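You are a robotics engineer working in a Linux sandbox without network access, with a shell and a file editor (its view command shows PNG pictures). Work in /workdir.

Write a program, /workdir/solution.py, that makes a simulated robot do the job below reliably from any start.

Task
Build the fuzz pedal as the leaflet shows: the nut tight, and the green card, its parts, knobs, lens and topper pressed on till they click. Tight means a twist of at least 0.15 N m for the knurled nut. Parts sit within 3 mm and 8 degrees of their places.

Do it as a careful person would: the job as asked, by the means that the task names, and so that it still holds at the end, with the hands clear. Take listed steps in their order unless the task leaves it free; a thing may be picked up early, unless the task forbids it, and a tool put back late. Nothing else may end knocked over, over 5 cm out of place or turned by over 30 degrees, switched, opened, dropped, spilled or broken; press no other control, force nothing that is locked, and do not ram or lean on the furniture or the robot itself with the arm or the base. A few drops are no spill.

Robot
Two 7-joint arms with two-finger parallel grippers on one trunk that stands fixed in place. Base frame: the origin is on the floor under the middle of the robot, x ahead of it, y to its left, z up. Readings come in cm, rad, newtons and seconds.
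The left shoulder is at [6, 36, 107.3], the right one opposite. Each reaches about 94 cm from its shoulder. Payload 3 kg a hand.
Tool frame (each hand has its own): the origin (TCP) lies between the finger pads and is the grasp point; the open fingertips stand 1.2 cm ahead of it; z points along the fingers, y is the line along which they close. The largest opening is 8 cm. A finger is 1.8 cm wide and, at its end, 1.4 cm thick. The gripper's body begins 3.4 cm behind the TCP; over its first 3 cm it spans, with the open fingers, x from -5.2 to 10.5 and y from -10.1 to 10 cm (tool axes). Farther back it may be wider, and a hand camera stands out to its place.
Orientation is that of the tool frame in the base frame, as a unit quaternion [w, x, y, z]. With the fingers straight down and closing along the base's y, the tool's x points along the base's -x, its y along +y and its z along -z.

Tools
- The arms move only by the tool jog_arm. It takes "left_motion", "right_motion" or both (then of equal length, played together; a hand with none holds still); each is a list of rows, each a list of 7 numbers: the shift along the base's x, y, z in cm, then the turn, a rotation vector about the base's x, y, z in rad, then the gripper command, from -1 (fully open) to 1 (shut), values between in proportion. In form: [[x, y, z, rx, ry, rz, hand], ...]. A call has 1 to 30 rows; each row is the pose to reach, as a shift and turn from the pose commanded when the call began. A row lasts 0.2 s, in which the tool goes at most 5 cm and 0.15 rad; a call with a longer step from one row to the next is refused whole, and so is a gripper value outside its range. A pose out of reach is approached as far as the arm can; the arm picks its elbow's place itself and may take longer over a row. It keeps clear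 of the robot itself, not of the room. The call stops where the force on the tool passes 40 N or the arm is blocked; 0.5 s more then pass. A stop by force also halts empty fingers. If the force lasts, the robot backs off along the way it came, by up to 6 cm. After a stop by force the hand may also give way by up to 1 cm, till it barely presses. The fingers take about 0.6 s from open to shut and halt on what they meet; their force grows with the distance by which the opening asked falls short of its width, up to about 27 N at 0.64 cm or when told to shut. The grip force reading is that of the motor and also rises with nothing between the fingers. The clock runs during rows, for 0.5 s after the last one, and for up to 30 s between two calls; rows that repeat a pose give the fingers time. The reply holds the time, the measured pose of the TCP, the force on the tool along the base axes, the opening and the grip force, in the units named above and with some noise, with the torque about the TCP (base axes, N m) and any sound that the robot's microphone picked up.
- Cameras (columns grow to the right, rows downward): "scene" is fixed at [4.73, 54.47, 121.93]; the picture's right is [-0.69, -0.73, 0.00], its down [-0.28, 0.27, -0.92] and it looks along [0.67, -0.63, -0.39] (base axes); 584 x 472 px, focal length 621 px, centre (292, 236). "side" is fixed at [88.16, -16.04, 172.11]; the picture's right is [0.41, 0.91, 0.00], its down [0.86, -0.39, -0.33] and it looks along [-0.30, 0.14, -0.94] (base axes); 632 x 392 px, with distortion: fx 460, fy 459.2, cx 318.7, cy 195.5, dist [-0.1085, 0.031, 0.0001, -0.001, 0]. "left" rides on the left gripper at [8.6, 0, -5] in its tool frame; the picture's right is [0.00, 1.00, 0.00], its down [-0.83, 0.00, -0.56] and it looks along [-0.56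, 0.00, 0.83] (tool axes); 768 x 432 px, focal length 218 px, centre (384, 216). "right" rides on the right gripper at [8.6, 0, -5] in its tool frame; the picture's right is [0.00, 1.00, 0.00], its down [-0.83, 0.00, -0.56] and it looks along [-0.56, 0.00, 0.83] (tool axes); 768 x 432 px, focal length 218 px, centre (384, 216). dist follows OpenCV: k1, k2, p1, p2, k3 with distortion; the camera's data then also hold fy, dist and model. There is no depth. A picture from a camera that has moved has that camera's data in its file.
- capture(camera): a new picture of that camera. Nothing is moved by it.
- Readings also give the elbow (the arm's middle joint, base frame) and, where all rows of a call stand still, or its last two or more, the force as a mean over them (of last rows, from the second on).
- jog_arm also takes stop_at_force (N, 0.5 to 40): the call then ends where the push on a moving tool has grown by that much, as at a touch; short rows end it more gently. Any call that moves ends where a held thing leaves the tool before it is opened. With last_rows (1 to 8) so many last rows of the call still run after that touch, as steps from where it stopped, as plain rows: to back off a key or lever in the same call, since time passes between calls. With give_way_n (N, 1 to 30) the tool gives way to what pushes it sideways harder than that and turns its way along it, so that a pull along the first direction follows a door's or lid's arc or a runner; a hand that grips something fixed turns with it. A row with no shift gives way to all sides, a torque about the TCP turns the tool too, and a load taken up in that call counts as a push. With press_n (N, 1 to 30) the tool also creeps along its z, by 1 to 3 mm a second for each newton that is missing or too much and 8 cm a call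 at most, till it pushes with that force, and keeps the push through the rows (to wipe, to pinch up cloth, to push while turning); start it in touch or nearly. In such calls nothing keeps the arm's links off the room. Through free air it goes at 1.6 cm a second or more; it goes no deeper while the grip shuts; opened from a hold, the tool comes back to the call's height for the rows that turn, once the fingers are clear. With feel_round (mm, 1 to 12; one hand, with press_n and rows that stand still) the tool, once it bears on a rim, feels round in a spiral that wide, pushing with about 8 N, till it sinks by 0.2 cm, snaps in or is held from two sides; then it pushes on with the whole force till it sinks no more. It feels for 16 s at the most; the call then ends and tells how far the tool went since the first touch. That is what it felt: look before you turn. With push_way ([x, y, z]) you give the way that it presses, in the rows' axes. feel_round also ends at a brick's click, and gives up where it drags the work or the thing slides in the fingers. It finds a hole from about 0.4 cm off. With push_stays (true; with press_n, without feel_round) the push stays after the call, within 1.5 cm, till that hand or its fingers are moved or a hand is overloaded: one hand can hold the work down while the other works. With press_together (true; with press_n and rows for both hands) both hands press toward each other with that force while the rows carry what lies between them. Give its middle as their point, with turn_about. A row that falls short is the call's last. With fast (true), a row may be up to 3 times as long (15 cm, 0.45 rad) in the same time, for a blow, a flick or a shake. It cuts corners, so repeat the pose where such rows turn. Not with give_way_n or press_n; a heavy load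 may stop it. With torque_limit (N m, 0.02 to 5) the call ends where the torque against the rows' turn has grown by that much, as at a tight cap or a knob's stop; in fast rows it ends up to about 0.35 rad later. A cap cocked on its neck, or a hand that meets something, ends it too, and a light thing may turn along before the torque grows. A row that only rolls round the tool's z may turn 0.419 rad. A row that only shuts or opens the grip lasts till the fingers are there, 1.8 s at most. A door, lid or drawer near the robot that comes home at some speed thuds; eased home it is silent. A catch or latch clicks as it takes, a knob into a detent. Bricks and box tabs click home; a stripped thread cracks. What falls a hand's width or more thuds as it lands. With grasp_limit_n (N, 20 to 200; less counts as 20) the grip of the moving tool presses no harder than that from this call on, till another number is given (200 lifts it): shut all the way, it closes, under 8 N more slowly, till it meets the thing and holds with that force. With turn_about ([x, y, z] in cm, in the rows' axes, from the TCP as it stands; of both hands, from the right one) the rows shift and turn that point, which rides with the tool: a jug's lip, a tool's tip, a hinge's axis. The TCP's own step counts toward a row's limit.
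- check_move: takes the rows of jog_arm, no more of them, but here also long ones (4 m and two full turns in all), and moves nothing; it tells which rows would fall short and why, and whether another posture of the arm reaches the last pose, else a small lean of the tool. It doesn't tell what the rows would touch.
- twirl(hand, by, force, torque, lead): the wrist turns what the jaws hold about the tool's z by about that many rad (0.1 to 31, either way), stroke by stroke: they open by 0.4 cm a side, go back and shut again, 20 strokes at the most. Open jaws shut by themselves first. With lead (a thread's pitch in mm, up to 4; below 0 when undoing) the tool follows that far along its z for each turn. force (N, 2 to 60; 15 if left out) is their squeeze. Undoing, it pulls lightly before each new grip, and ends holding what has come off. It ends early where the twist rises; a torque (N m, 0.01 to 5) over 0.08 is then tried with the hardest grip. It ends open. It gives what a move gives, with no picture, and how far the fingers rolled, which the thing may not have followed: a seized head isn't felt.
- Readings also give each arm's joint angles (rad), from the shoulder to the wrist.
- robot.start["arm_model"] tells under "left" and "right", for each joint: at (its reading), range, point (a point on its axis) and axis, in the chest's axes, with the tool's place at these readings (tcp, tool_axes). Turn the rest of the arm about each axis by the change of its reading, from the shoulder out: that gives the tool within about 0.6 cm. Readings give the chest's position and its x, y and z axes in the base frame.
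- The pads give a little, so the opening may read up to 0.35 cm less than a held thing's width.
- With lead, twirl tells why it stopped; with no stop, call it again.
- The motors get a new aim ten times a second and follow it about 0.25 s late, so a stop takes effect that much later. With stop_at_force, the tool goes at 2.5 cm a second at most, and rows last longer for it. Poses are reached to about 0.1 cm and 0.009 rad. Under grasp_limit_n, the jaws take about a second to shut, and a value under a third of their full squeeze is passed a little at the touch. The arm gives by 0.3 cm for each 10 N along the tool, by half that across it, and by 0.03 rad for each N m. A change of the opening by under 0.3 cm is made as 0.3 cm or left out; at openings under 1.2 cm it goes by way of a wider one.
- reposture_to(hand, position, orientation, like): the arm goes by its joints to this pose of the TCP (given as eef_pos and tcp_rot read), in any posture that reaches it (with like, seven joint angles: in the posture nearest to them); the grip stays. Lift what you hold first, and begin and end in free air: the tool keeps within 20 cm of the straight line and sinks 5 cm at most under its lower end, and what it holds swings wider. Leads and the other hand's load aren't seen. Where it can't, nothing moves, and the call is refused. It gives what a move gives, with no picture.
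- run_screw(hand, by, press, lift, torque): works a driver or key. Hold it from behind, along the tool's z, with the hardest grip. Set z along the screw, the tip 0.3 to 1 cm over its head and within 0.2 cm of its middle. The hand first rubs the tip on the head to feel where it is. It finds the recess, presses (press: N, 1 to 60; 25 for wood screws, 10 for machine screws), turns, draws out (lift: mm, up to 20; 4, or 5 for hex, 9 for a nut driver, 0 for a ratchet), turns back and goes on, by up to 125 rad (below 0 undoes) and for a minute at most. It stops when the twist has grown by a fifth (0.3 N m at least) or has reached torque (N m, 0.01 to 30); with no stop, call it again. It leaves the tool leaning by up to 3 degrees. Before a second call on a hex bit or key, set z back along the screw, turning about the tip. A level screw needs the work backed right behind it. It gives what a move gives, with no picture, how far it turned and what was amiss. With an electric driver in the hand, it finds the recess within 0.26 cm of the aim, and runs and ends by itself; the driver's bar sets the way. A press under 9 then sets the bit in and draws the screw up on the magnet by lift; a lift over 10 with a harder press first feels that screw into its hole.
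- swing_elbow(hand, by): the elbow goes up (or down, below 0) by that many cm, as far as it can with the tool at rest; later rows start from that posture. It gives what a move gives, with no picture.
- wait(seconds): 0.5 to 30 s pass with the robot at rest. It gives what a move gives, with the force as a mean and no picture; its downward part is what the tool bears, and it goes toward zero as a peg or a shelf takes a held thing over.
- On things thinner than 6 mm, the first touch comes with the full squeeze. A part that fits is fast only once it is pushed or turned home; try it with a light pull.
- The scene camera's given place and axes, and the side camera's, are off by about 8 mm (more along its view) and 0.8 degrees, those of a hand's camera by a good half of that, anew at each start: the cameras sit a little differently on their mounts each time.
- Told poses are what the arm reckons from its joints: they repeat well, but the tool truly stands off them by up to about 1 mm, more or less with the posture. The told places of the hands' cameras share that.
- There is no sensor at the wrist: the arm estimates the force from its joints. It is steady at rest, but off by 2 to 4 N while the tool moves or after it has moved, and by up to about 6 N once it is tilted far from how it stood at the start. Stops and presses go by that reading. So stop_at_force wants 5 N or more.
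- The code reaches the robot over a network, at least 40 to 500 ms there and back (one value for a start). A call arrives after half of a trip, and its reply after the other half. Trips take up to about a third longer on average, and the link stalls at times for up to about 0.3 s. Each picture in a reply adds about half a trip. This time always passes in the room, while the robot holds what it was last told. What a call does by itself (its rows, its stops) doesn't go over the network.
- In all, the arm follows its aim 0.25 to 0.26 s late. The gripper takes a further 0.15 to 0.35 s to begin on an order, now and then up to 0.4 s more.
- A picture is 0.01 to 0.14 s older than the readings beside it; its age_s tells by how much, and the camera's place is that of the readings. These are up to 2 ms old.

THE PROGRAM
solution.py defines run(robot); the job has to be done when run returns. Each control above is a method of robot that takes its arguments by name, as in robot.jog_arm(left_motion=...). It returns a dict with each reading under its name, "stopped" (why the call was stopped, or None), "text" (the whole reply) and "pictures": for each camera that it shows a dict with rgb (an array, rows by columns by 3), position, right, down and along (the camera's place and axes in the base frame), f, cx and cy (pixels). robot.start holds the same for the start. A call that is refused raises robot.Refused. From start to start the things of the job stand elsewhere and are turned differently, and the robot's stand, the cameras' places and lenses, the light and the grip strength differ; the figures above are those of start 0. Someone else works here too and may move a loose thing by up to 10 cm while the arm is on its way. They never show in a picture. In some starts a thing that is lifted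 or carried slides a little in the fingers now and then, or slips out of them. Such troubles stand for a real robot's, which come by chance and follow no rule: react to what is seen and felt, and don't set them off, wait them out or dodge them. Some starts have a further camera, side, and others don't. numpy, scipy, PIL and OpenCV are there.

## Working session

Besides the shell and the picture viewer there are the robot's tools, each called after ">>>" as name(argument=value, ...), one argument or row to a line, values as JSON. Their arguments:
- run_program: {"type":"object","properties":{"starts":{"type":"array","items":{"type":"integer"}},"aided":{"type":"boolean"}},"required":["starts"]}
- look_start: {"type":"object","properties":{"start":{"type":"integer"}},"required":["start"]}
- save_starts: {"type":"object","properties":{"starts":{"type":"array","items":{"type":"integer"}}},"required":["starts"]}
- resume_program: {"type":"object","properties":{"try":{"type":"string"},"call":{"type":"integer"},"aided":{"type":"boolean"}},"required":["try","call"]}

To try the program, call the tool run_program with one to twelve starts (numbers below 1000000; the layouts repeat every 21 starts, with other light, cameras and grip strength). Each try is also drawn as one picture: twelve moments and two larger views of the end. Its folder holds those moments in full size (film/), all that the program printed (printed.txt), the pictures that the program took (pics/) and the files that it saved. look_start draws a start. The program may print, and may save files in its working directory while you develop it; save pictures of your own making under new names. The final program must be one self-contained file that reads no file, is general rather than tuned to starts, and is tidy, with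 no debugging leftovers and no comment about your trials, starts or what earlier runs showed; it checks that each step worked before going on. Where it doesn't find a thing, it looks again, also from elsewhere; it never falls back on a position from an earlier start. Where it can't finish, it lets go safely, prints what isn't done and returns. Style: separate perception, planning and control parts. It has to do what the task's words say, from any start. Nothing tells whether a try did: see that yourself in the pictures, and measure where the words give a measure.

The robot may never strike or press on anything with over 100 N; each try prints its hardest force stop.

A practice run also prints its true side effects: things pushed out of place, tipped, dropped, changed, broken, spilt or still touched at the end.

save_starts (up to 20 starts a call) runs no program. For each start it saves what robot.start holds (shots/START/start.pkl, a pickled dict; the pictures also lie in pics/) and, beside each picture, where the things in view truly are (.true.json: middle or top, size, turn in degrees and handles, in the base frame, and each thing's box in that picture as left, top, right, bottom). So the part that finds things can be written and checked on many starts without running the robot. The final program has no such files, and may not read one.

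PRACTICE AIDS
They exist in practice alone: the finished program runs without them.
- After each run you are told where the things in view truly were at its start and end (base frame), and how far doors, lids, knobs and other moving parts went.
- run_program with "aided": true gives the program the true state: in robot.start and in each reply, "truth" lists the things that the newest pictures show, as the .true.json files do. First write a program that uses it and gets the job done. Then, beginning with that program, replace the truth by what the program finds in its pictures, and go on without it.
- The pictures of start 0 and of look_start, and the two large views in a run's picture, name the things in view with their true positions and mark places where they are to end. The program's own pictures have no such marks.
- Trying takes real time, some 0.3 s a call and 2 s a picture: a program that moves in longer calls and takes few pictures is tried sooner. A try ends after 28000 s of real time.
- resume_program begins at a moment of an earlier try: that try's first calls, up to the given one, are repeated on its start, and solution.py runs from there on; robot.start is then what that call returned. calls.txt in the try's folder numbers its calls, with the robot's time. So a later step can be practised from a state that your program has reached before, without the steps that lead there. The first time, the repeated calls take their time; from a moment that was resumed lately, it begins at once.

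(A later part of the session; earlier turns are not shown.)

```bash
cd /workdir && wc -l src/*.py && ls dev runs | head -120
```

```text
   13 src/00_head.py
  158 src/10_geometry.py
   62 src/20_hand.py
  213 src/30_kit.py
   37 src/35_relief.py
  263 src/40_view.py
  144 src/45_match.py
  180 src/50_bench.py
  111 src/60_room.py
  218 src/65_moves.py
  105 src/70_control.py
  318 src/80_job.py
 1822 total
dev:
__pycache__
ba.py
build.py
collect.py
collect_last.py
core0.py
dims.py
ed.py
fing.py
fing2.py
lib0.py
mock.py
mont.py
mounts.py
probe.py
probe_posture.py
replay_survey.py
src.py
sum.py
t_match.py
t_plan.py
t_stock.py
trace.py

runs:
003_start3
004_start0
005_start0
006_start0
007_start3
008_start3
009_start3
010_start3
011_start3
012_start3
013_start1
014_start1
015_start1
016_start1
017_start10
017_start8
018_start42
018_start43
018_start44
018_start47
018_start48
018_start51
018_start54
018_start55
018_start56
018_start57
018_start58
018_start59
019_start3
020_start3
021_start3
022_start1
022_start3
022_start4
023_start0
023_start10
023_start11
023_start12
023_start13
023_start2
023_start4
023_start5
023_start6
023_start7
023_start8
023_start9
024_start0
```

```bash
cd /workdir && cat src/00_head.py src/10_geometry.py src/20_hand.py src/30_kit.py
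```

```text
"""Builds the fuzz pedal as its leaflet shows.

The file has five parts: geometry, the models of the hand and the kit, perception, planning and control.
The job itself, step by step, stands at the end.
"""
from contextlib import suppress
from functools import cached_property, lru_cache
from itertools import islice, product

import cv2
import numpy as np
from scipy.spatial.transform import Rotation

# ---------------------------------------------------------------------------
# Geometry (cm and radians; the hand's yaw and pitch are in degrees)
# ---------------------------------------------------------------------------

X, Y, Z = np.eye(3)


def turn(vector):
    return Rotation.from_rotvec(vector).as_matrix()


def spin(degrees, axis=Z):
    return turn(np.radians(degrees) * np.asarray(axis, float))


def unit(v):
    return v / np.linalg.norm(v, axis=-1, keepdims=True)


def heading(v):
    return np.degrees(np.arctan2(v[1], v[0]))


def wrap(degrees, period=360):
    return (degrees + period / 2) % period - period / 2


def angle_between(a, b):
    return np.degrees(np.arccos(np.clip(np.dot(unit(a), unit(b)), -1, 1)))


def degrees_apart(first, second):
    return np.degrees(np.arccos(np.clip((np.trace(first @ second.T) - 1) / 2, -1, 1)))


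@lru_cache(maxsize=4096)
def tool_axes(yaw, pitch=0.0):
    """Fingers down and closing level; a positive pitch raises the hand's camera."""
    return spin(yaw) @ spin(pitch, Y) @ np.diag([-1.0, 1.0, -1.0])


class Pose:
    """A rigid frame. Calling it takes points from that frame to the outer one."""

    def __init__(self, pos=(0, 0, 0), rot=np.eye(3)):
        self.pos, self.rot = np.array(pos, float), rot

    def __call__(self, points):
        return np.asarray(points, float) @ self.rot.T + self.pos

    def __matmul__(self, other):
        return Pose(self(other.pos), self.rot @ other.rot)

    def local(self, points):
        return (np.asarray(points, float) - self.pos) @ self.rot

    def inverse(self):
        return Pose(-self.pos @ self.rot, self.rot.T)

    def shifted(self, by):
        return Pose(self.pos + by, self.rot)

    @property
    def yaw(self):
        return heading(self.rot[:, 0])

    @property
    def tilt(self):
        return angle_between(self.rot[:, 2], Z)


def rectangle(length, width, x=0.0, y=0.0):
    return np.array([[1, 1], [-1, 1], [-1, -1], [1, -1]]) * [length / 2, width / 2] + [x, y]


def circle(diameter, x=0.0, y=0.0, sides=20):
    a = np.arange(sides) * 2 * np.pi / sides
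    return np.column_stack([np.cos(a), np.sin(a)]) * diameter / 2 + [x, y]


def lifted(outline, z):
    return np.column_stack([outline, np.full(len(outline), z)])


class Shape:
    """A thing's model: convex prisms, which block the view and the hand, and samples along its edges."""

    def __init__(self, spacing=0.25):
        self.spacing = spacing
        self.corners, self.planes = [], []
        self.samples = np.zeros((0, 13))  # point, tangent, both faces' normals, seen only as an outline

    def line(self, a, b, face=Z, other=None, smooth=False):
        a, b = np.array(a, float), np.array(b, float)
        n = max(1, int(round(np.linalg.norm(b - a) / self.spacing)))
        points = a + np.outer((np.arange(n) + 0.5) / n, b - a)
        rest = np.concatenate([unit(b - a), face, face if other is None else other, [smooth]])
        self.samples = np.vstack([self.samples, np.column_stack([points, np.tile(rest, (n, 1))])])
        return self

    def mark(self, outline, z, face=Z):
        """A flat figure, such as a hole's rim or a printed patch."""
        points = lifted(outline, z)
        for a, b in zip(points, np.roll(points, -1, 0)):
            self.line(a, b, face)
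        return self

    def prism(self, outline, z0, z1, edges="top sides foot"):
        low, high = lifted(outline, z0), lifted(outline, z1)
        walls = unit(np.cross(np.roll(low, -1, 0) - low, Z))
        normals = np.vstack([walls, Z, -Z])
        self.corners.append(np.vstack([low, high]))
        self.planes.append(np.column_stack([normals, np.append((walls * low).sum(1), [z1, -z0])]))
        for i in range(len(low)):
            j = (i + 1) % len(low)
            if "top" in edges:
                self.line(high[i], high[j], Z, walls[i])
            if "foot" in edges:
                self.line(low[i], low[j], -Z, walls[i])
            if "sides" in edges:
                self.line(low[i], high[i], walls[i - 1], walls[i], smooth=len(low) > 4)
        return self

    def joined(self, other, pose, edges=True):
        """Takes in another shape, which stands at a pose in this one's frame."""
        for corners, planes in zip(other.corners, other.planes):
            normals = planes[:, :3] @ pose.rot.T
            self.corners.append(pose(corners))
            self.planes.append(np.column_stack([normals, planes[:, 3] + normals @ pose.pos]))
        if edges:
            s = other.samples
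            turned = [s[:, i:i + 3] @ pose.rot.T for i in (3, 6, 9)]
            self.samples = np.vstack([self.samples, np.column_stack([pose(s[:, :3]), *turned, s[:, 12]])])
        return self

    def facing(self, eye):
        """The samples turned toward an eye."""
        s = self.samples
        toward = eye - s[:, :3]
        first, second = (s[:, 6:9] * toward).sum(1) > 0, (s[:, 9:12] * toward).sum(1) > 0
        return s[np.where(s[:, 12] > 0, first != second, first | second)]

    def hides(self, eye, points, margin=-0.02):
        """Which points lie behind one of the prisms, seen from an eye."""
        hidden = np.zeros(len(points), bool)
        if len(points) == 0:
            return hidden
        low, high = np.minimum(points.min(0), eye), np.maximum(points.max(0), eye)
        for planes, corners in zip(self.planes, self.corners):
            if (corners.min(0) > high).any() or (corners.max(0) + margin < low).any():
                continue
            room = planes[:, 3] + margin - planes[:, :3] @ eye
            rate = (points - eye) @ planes[:, :3].T
            t = room / np.where(np.abs(rate) < 1e-9, 1e-9, rate)
            enter = np.where(rate < 0, t, 0).max(1)
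            leave = np.where(rate >= 0, t, 0.995).min(1)
            hidden |= enter < np.minimum(leave, 0.995)
        return hidden
# ---------------------------------------------------------------------------
# Model of the hand (tool frame)
# ---------------------------------------------------------------------------

SHOULDERS = {"left": np.array([6.0, 36.0, 107.3]), "right": np.array([6.0, -36.0, 107.3])}
CAMERA_MOUNT = Pose([8.62, 0.0, -5.05], spin(-34.2, Y) @ spin(90))
FINGERTIP = 1.22

# Cuts through a finger and through the rest of the hand: z, x from and to, y from and to.
FINGER_CUTS = [(FINGERTIP, -0.88, 0.88, 0.0, 1.35), (-0.55, -0.9, 0.9, 0.0, 1.5),
               (-2.1, -1.03, 1.03, 0.0, 2.6), (-3.5, -1.05, 1.05, 0.0, 2.6)]
BODY_CUTS = [[(-3.45, -1.6, 1.6, -9.7, 9.7), (-3.9, -2.3, 2.3, -10.1, 10.1), (-10.0, -3.2, 3.2, -10.4, 10.4)],
             [(-4.6, -5.3, 0.0, -1.8, 1.8), (-10.0, -5.3, 0.0, -1.8, 1.8)],
             [(-4.8, 7.0, 9.5, -1.4, 1.4), (-7.0, 4.0, 11.3, -1.4, 1.4), (-10.0, 2.0, 9.5, -1.4, 1.4)],
             [(-10.0, -5.5, 5.5, -5.5, 5.5), (-28.0, -6.5, 6.5, -6.5, 6.5)]]

# Straight edges of a shut finger, and of the gripper's body, that the hand's own camera sees.
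FINGER_EDGES = np.array([[[0.687, -0.596, 1.077], [0.631, -0.147, 1.112]],
                         [[0.917, -1.415, 0.91], [0.932, -1.426, -0.301]],
                         [[0.902, -0.927, 0.802], [0.923, -0.928, -0.365]],
                         [[0.937, -1.573, -0.669], [1.029, -2.288, -1.882]],
                         [[1.061, -2.524, -2.219], [1.062, -2.53, -3.07]],
                         [[0.804, -0.789, -0.645], [-0.409, -0.79, -0.642]],
                         [[-0.879, -0.774, -0.596], [-0.904, -1.184, -1.36]]])
BODY_EDGE = np.array([[1.568, -6.0, -3.505], [1.568, 6.0, -3.505]])


def cut_corners(cut):
    z, x0, x1, y0, y1 = cut
    return np.array([[x0, y0, z], [x1, y0, z], [x1, y1, z], [x0, y1, z]])


def both_fingers(points, opening):
    moved = points + Y * opening / 2
    return moved, moved * [1, -1, 1]


def skin(cuts, spacing):
    """Points spread over the sides and the tip of a body given by its cuts."""
    def spread(a, b):
        return np.linspace(a, b, 2 + int(np.abs(b - a).max() / spacing))

    rings = [cut_corners(c) for c in cuts]
    points = [spread(a, b) for a, b in zip(spread(rings[0][0], rings[0][1]), spread(rings[0][3], rings[0][2]))]
    for first, second in zip(rings, rings[1:]):
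        for ring in np.linspace(first, second, 2 + int(abs(second[0, 2] - first[0, 2]) / (2 * spacing)))[1:]:
            points += [spread(ring[i - 1], ring[i])[1:] for i in range(4)]
    return np.vstack(points)


FINGER_SKIN = skin(FINGER_CUTS, 0.22)
BODY_SKIN = np.vstack([skin(cuts, 0.7 if cuts[0][0] > -10 else 2.0) for cuts in BODY_CUTS])


@lru_cache(maxsize=32)
def hand_edges(opening):
    shape = Shape(0.12)
    for edge in FINGER_EDGES * [1, -1, 1]:
        for a, b in both_fingers(edge, opening):
            shape.line(a, b, X)
    shape.spacing = 0.5
    return shape.line(*BODY_EDGE, X)
# ---------------------------------------------------------------------------
# Models of the kit. The pedal's x runs from the switch to the pots; its heights count from the mat.
# ---------------------------------------------------------------------------

TABLE_Z, MAT_Z = 75.0, 76.0
MAT_SIZE = np.array([21.0, 66.0])
BACK_X = 13.2  # from the mat's middle to where the leaflet may begin
POSTS = [(5.6, -2.0), (5.6, 2.0), (-5.6, -2.0), (-5.6, 2.0)]
POTS = [(4.6, -1.4), (4.6, 1.4), (2.0, 0.0)]
LAMP, SWITCH = (-1.0, 0.0), (-4.2, 0.0)
SOCKETS = {"red capacitor": (0.32, -1.73), "yellow capacitor": (-2.09, -1.73), "chip": (-1.0, 1.54)}
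PLATE_Z, CARD_Z, COVER_Z = 0.3, 2.2, 4.0


def rim_points(outline, spacing):
    """Points along an outline, and the outward normal at each."""
    points, normals = [], []
    for a, b in zip(outline, np.roll(outline, -1, 0)):
        row = np.linspace(a, b, 2 + int(np.linalg.norm(b - a) / spacing))[:-1]
        points.append(row)
        normals.append(np.tile(unit((b - a)[::-1] * [1, -1]), (len(row), 1)))
    return np.vstack(points), np.vstack(normals)


class Kind:
    """A sort of part. Its frame lies in its middle; x is its length or pointer, z is up once it is fitted.

    A keyed part has a front; a blank one has a top that does not show.
    """

    def __init__(self, name, size, tint, count=1, round_=False, keyed=False, either_way_up=False, blank=False):
        self.name, self.size, self.tint, self.count = name, np.array(size, float), tint, count
        self.round, self.keyed, self.either_way_up, self.blank = round_, keyed, either_way_up, blank
        self.half = self.size[2] / 2
        self.radius = np.linalg.norm(self.size[1:] if round_ else self.size) / 2
        self.outline = circle(size[0], sides=16) if round_ else rectangle(*size[:2])
        self.press = (self.half * Z, 0.0)  # where fingertips push it home, and how far apart they are
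        self.probes = {}
        spacing = 0.15 * max(self.size) ** 0.5
        self.shape = Shape(spacing)
        rim = rim_points(self.outline, spacing)[0]
        self.skin = np.vstack([lifted(rim, z) for z in np.linspace(-self.half, self.half, 2 + int(size[2] / spacing))]
                              + [lifted(rim[::2] * share, z) for share in (0.25, 0.5, 0.75) for z in (-self.half, self.half)])

    def uprightness(self, rot):
        return abs(rot[2, 2]) if self.either_way_up else rot[2, 2]

    def twin(self, rot, like):
        """Of the turns in which the part looks as it does in this one, the one nearest to another."""
        flips = [np.eye(3)] + [spin(180, X)] * (self.blank or self.either_way_up)
        spins = [0] if self.keyed else range(0, 360, 5 if self.round else 180)
        return max((rot @ flip @ spin(angle) for flip in flips for angle in spins), key=lambda r: np.sum(r * like))

    def solid(self, edges="top sides foot"):
        self.shape.prism(self.outline, -self.half, self.half, edges)
        return self

    def bored(self, diameter, ends=(-1, 1)):
        for end in ends:
            self.shape.mark(circle(diameter, sides=12), end * self.half, end * Z)
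        return self

    def paint(self, tint, points, normals):
        """Spots whose colour is known."""
        rows = np.column_stack([points, np.broadcast_to(normals, np.shape(points))])
        self.probes[tint] = np.vstack([self.probes.get(tint, rows[:0]), rows])
        return self

    def paint_ends(self, outline, tint=None):
        for end in (-1, 1):
            self.paint(tint or self.tint, lifted(outline, end * self.half), end * Z)
        return self

    def painted(self, share=0.5):
        """Gives the part its colour all round: on the walls, and on a ring on each end."""
        following = np.roll(self.outline, -1, 0)
        for a, b in list(zip(self.outline, following))[::2 if self.round else 1]:
            spots = np.linspace(a, b, 3 if self.round else 4)[1:-1]
            self.paint(self.tint, np.vstack([lifted(spots, z * self.half) for z in (-0.4, 0.4)]),
                       unit(np.append((b - a)[::-1] * [1, -1], 0)))
        return self.paint_ends(share * (self.outline[1::2] if self.round else rim_points(self.outline, self.size[1])[0]))


def make_knob():
    kind = Kind("knob", (1.86, 1.86, 1.47), "black", 3, round_=True, keyed=True).solid().painted(0.72)
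    kind.shape.mark(rectangle(0.7, 0.2, 0.5), kind.half)
    return kind.paint("light", [[x, 0, kind.half] for x in (0.35, 0.5, 0.65)], Z)


def make_chip():
    kind = Kind("chip", (1.98, 0.8, 0.8), "black", keyed=True).solid(edges="")
    kind.shape.samples = Shape(0.2).prism(rectangle(1.98, 0.66), 0.06, 0.4).mark(circle(0.34, 0.7, sides=8), 0.4).samples
    for side in (-1, 1):
        for x in np.linspace(-0.77, 0.77, 7):
            kind.shape.line([x, 0.39 * side, -0.35], [x, 0.39 * side, -0.05], side * Y)
        kind.paint("black", [[x, 0.33 * side, 0.28] for x in (-0.6, 0, 0.6)], side * Y)
    kind.paint("black", [[x, 0, 0.4] for x in (-0.7, -0.4, -0.1, 0.2)], Z)
    kind.paint("black", [[x, 0, 0.06] for x in (-0.6, 0, 0.6)], -Z)
    return kind.paint("light", [[0.7, 0, 0.4]], Z)


def make_battery():
    kind = Kind("battery", (4.62, 2.58, 1.7), "blue", keyed=True, either_way_up=True).solid()
    seam = Shape(0.3).prism(rectangle(2, 2.58, 0.08), -kind.half, kind.half).samples
    kind.shape.samples = np.vstack([kind.shape.samples, seam[seam[:, 0] > 1.07]])
    kind.paint_ends(rectangle(1.6, 1.9, -0.2)).paint_ends(rectangle(0.4, 1.6, 1.7), "light")
    kind.paint_ends(rectangle(1.6, 1.9, -0.2), "navy")
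    for side in (-1, 1):
        kind.paint("blue", [[x, 1.29 * side, 0] for x in (-1.6, -0.6, 0.4)], side * Y)
        kind.paint("light", [[1.7, 1.29 * side, 0]], side * Y)
    return kind


def make_card():
    kind = Kind("card", (12.2, 5.0, 0.16), "green", keyed=True).solid("top")
    shape, face = kind.shape, kind.half
    shape.spacing = 0.2
    for post in POSTS:
        shape.mark(circle(0.59, *post, 10), face)
    for pot in POTS:
        shape.prism(circle(1.63, *pot), face, 1.52, "top").prism(circle(0.59, *pot, 12), 1.52, 2.82, "sides")
    for name, socket in SOCKETS.items():
        shape.prism(rectangle(2.3 if name == "chip" else 2.05, 1.09, *socket), face, 0.42, "top")
    shape.prism(circle(0.51, *LAMP, 12), face, 2.62, "sides").prism(rectangle(1.78, 1.78, *SWITCH), face, 1.51, "top")
    shape.prism(circle(1.21, *SWITCH), 1.51, 2.92, "sides").prism(circle(0.87, *SWITCH), 2.92, 3.7, "top")
    kind.press = (np.array([*LAMP, 0.42]), 2.0)
    kind.paint("green", lifted([(x, 2.2) for x in (-4, -2.8, 1, 2.5)] + [(0.3, -0.5), (-2.3, 0), (3.2, -2.2)], face), Z)
    return kind.paint("light", lifted(np.array(POTS) + [0, 0.55], 1.52), Z)


def make_cover():
    kind = Kind("cover", (13.0, 5.8, 3.7), "orange", keyed=True).solid().painted(0.85)
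    kind.shape.spacing = 0.2
    holes = [(pot, 0.78) for pot in POTS] + [(LAMP, 0.66), (SWITCH, 1.35)]
    for place, diameter in holes:
        kind.shape.mark(circle(diameter, *place, 12), kind.half)
    return kind.paint("black", lifted([place for place, _ in holes], kind.half), Z)


KINDS = {kind.name: kind for kind in [
    Kind("spacer", (1.0, 1.0, 1.9), "light", 4, round_=True, either_way_up=True).solid().bored(0.56).painted(0.78),
    make_battery(),
    make_card(),
    Kind("yellow capacitor", (1.78, 0.78, 1.19), "yellow", blank=True).solid().painted(),
    Kind("red capacitor", (1.78, 0.78, 1.19), "red", blank=True).solid().painted(),
    make_chip(),
    make_cover(),
    Kind("washer", (2.44, 2.44, 0.29), "light", round_=True, either_way_up=True).solid().bored(1.3)
    .paint_ends(circle(1.9, sides=8)),
    Kind("nut", (2.6, 2.6, 0.78), "light", round_=True, either_way_up=True).solid().bored(1.25)
    .paint_ends(circle(1.9, sides=8)),
    make_knob(),
    Kind("topper", (2.22, 2.22, 1.02), "green", round_=True).solid().bored(0.95, [-1]).painted(0.7),
    Kind("lens", (1.3, 1.3, 1.04), "red", round_=True).solid().bored(0.55, [-1]).painted(0.7)]}


def make_mat():
    """The mat with the rests that are fixed on it."""
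    shape = Shape(1.0).prism(rectangle(*MAT_SIZE), TABLE_Z - MAT_Z, 0, "top")
    shape.prism(rectangle(3.0, 1.8, 6.2, -8.5), 0, 0.6, "").prism(circle(1.8, 5.8, -21.5), 0, 0.9, "")
    for x in (-3.0, 3.0):
        shape.prism(rectangle(0.8, 3.2, x, 19.2), 0, 0.9, "")
    for x, y in product((-1.8, -6.6), (25.5, 30.1)):
        shape.prism(circle(0.4, x, y, 8), 0, 0.75, "")
    return shape


def make_nest():
    """The wooden frame with the pedal's base in it."""
    shape = Shape().prism(rectangle(14.7, 7.5), 0, PLATE_Z, "top").mark(rectangle(13.06, 5.86), PLATE_Z)
    for post in POSTS:
        shape.prism(circle(0.47, *post, 12), PLATE_Z, 2.7, "sides")
    for end, side in product((-1, 1), repeat=2):
        shape.prism(rectangle(1.55, 0.2, 2.0 * end, 1.5 * side), PLATE_Z, 0.9, "")
        shape.prism(rectangle(1.8, 0.2, 3.7 * end, 2.6 * side), PLATE_Z, 0.75, "")
        shape.prism(rectangle(0.2, 1.6, 2.68 * end, 0.8 * side), PLATE_Z, 0.9, "")
    return shape


MAT, NEST = make_mat(), make_nest()


class Seat:
    """A place in the pedal. Its heights are those of the part's underside.

    The part meets the pedal at entry, sinks to rest by itself, and, if it has to be made fast, goes on to home.
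    Within slack above rest, it has found the way in; feel is how widely (mm) the hand may have to feel for that.
    A part too thin for the fingers to follow it all the way is let go at release.
    """

    def __init__(self, name, place, entry, rest, home=None, slack=None, feel=3, release=None):
        self.kind, self.place, self.feel = KINDS[name], place, feel
        self.entry, self.rest, self.home, self.slack = entry, rest, home, slack or (entry - rest) / 2
        self.release = release or rest

    def pose(self, height):
        return Pose([*self.place, height + self.kind.half])

    def holds(self, pose):
        """Whether a part at this pose, in the pedal's frame, sits here the right way round."""
        kind, off = self.kind, pose.pos - self.pose(self.rest).pos
        askew = abs(wrap(pose.yaw, 360 if kind.keyed else 180)) * (kind.keyed or not kind.round)
        return (np.linalg.norm(off[:2]) < 0.25 and off[2] < max(0.25, self.slack)
                and kind.uprightness(pose.rot) > 0.99 and askew < 5)


SEATS = ([Seat("spacer", post, 2.75, PLATE_Z, feel=4) for post in POSTS]
         + [Seat("battery", (-0.1, 0), 0.95, PLATE_Z), Seat("card", (0, 0), 2.75, 2.3, CARD_Z)]
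         + [Seat(name, socket, 2.7, 2.5, 2.36, feel=2) for name, socket in SOCKETS.items()]
         + [Seat("cover", (0, 0), 2.7, PLATE_Z, slack=0.2), Seat("washer", SWITCH, 6.0, COVER_Z, slack=0.6, release=4.3),
            Seat("nut", SWITCH, 6.0, 4.9, 4.3, slack=0.15)]
         + [Seat("knob", pot, 5.1, 4.3, 4.1) for pot in POTS]
         + [Seat("topper", SWITCH, 6.0, 5.5, 5.3), Seat("lens", LAMP, 4.9, 4.1, COVER_Z)])
```

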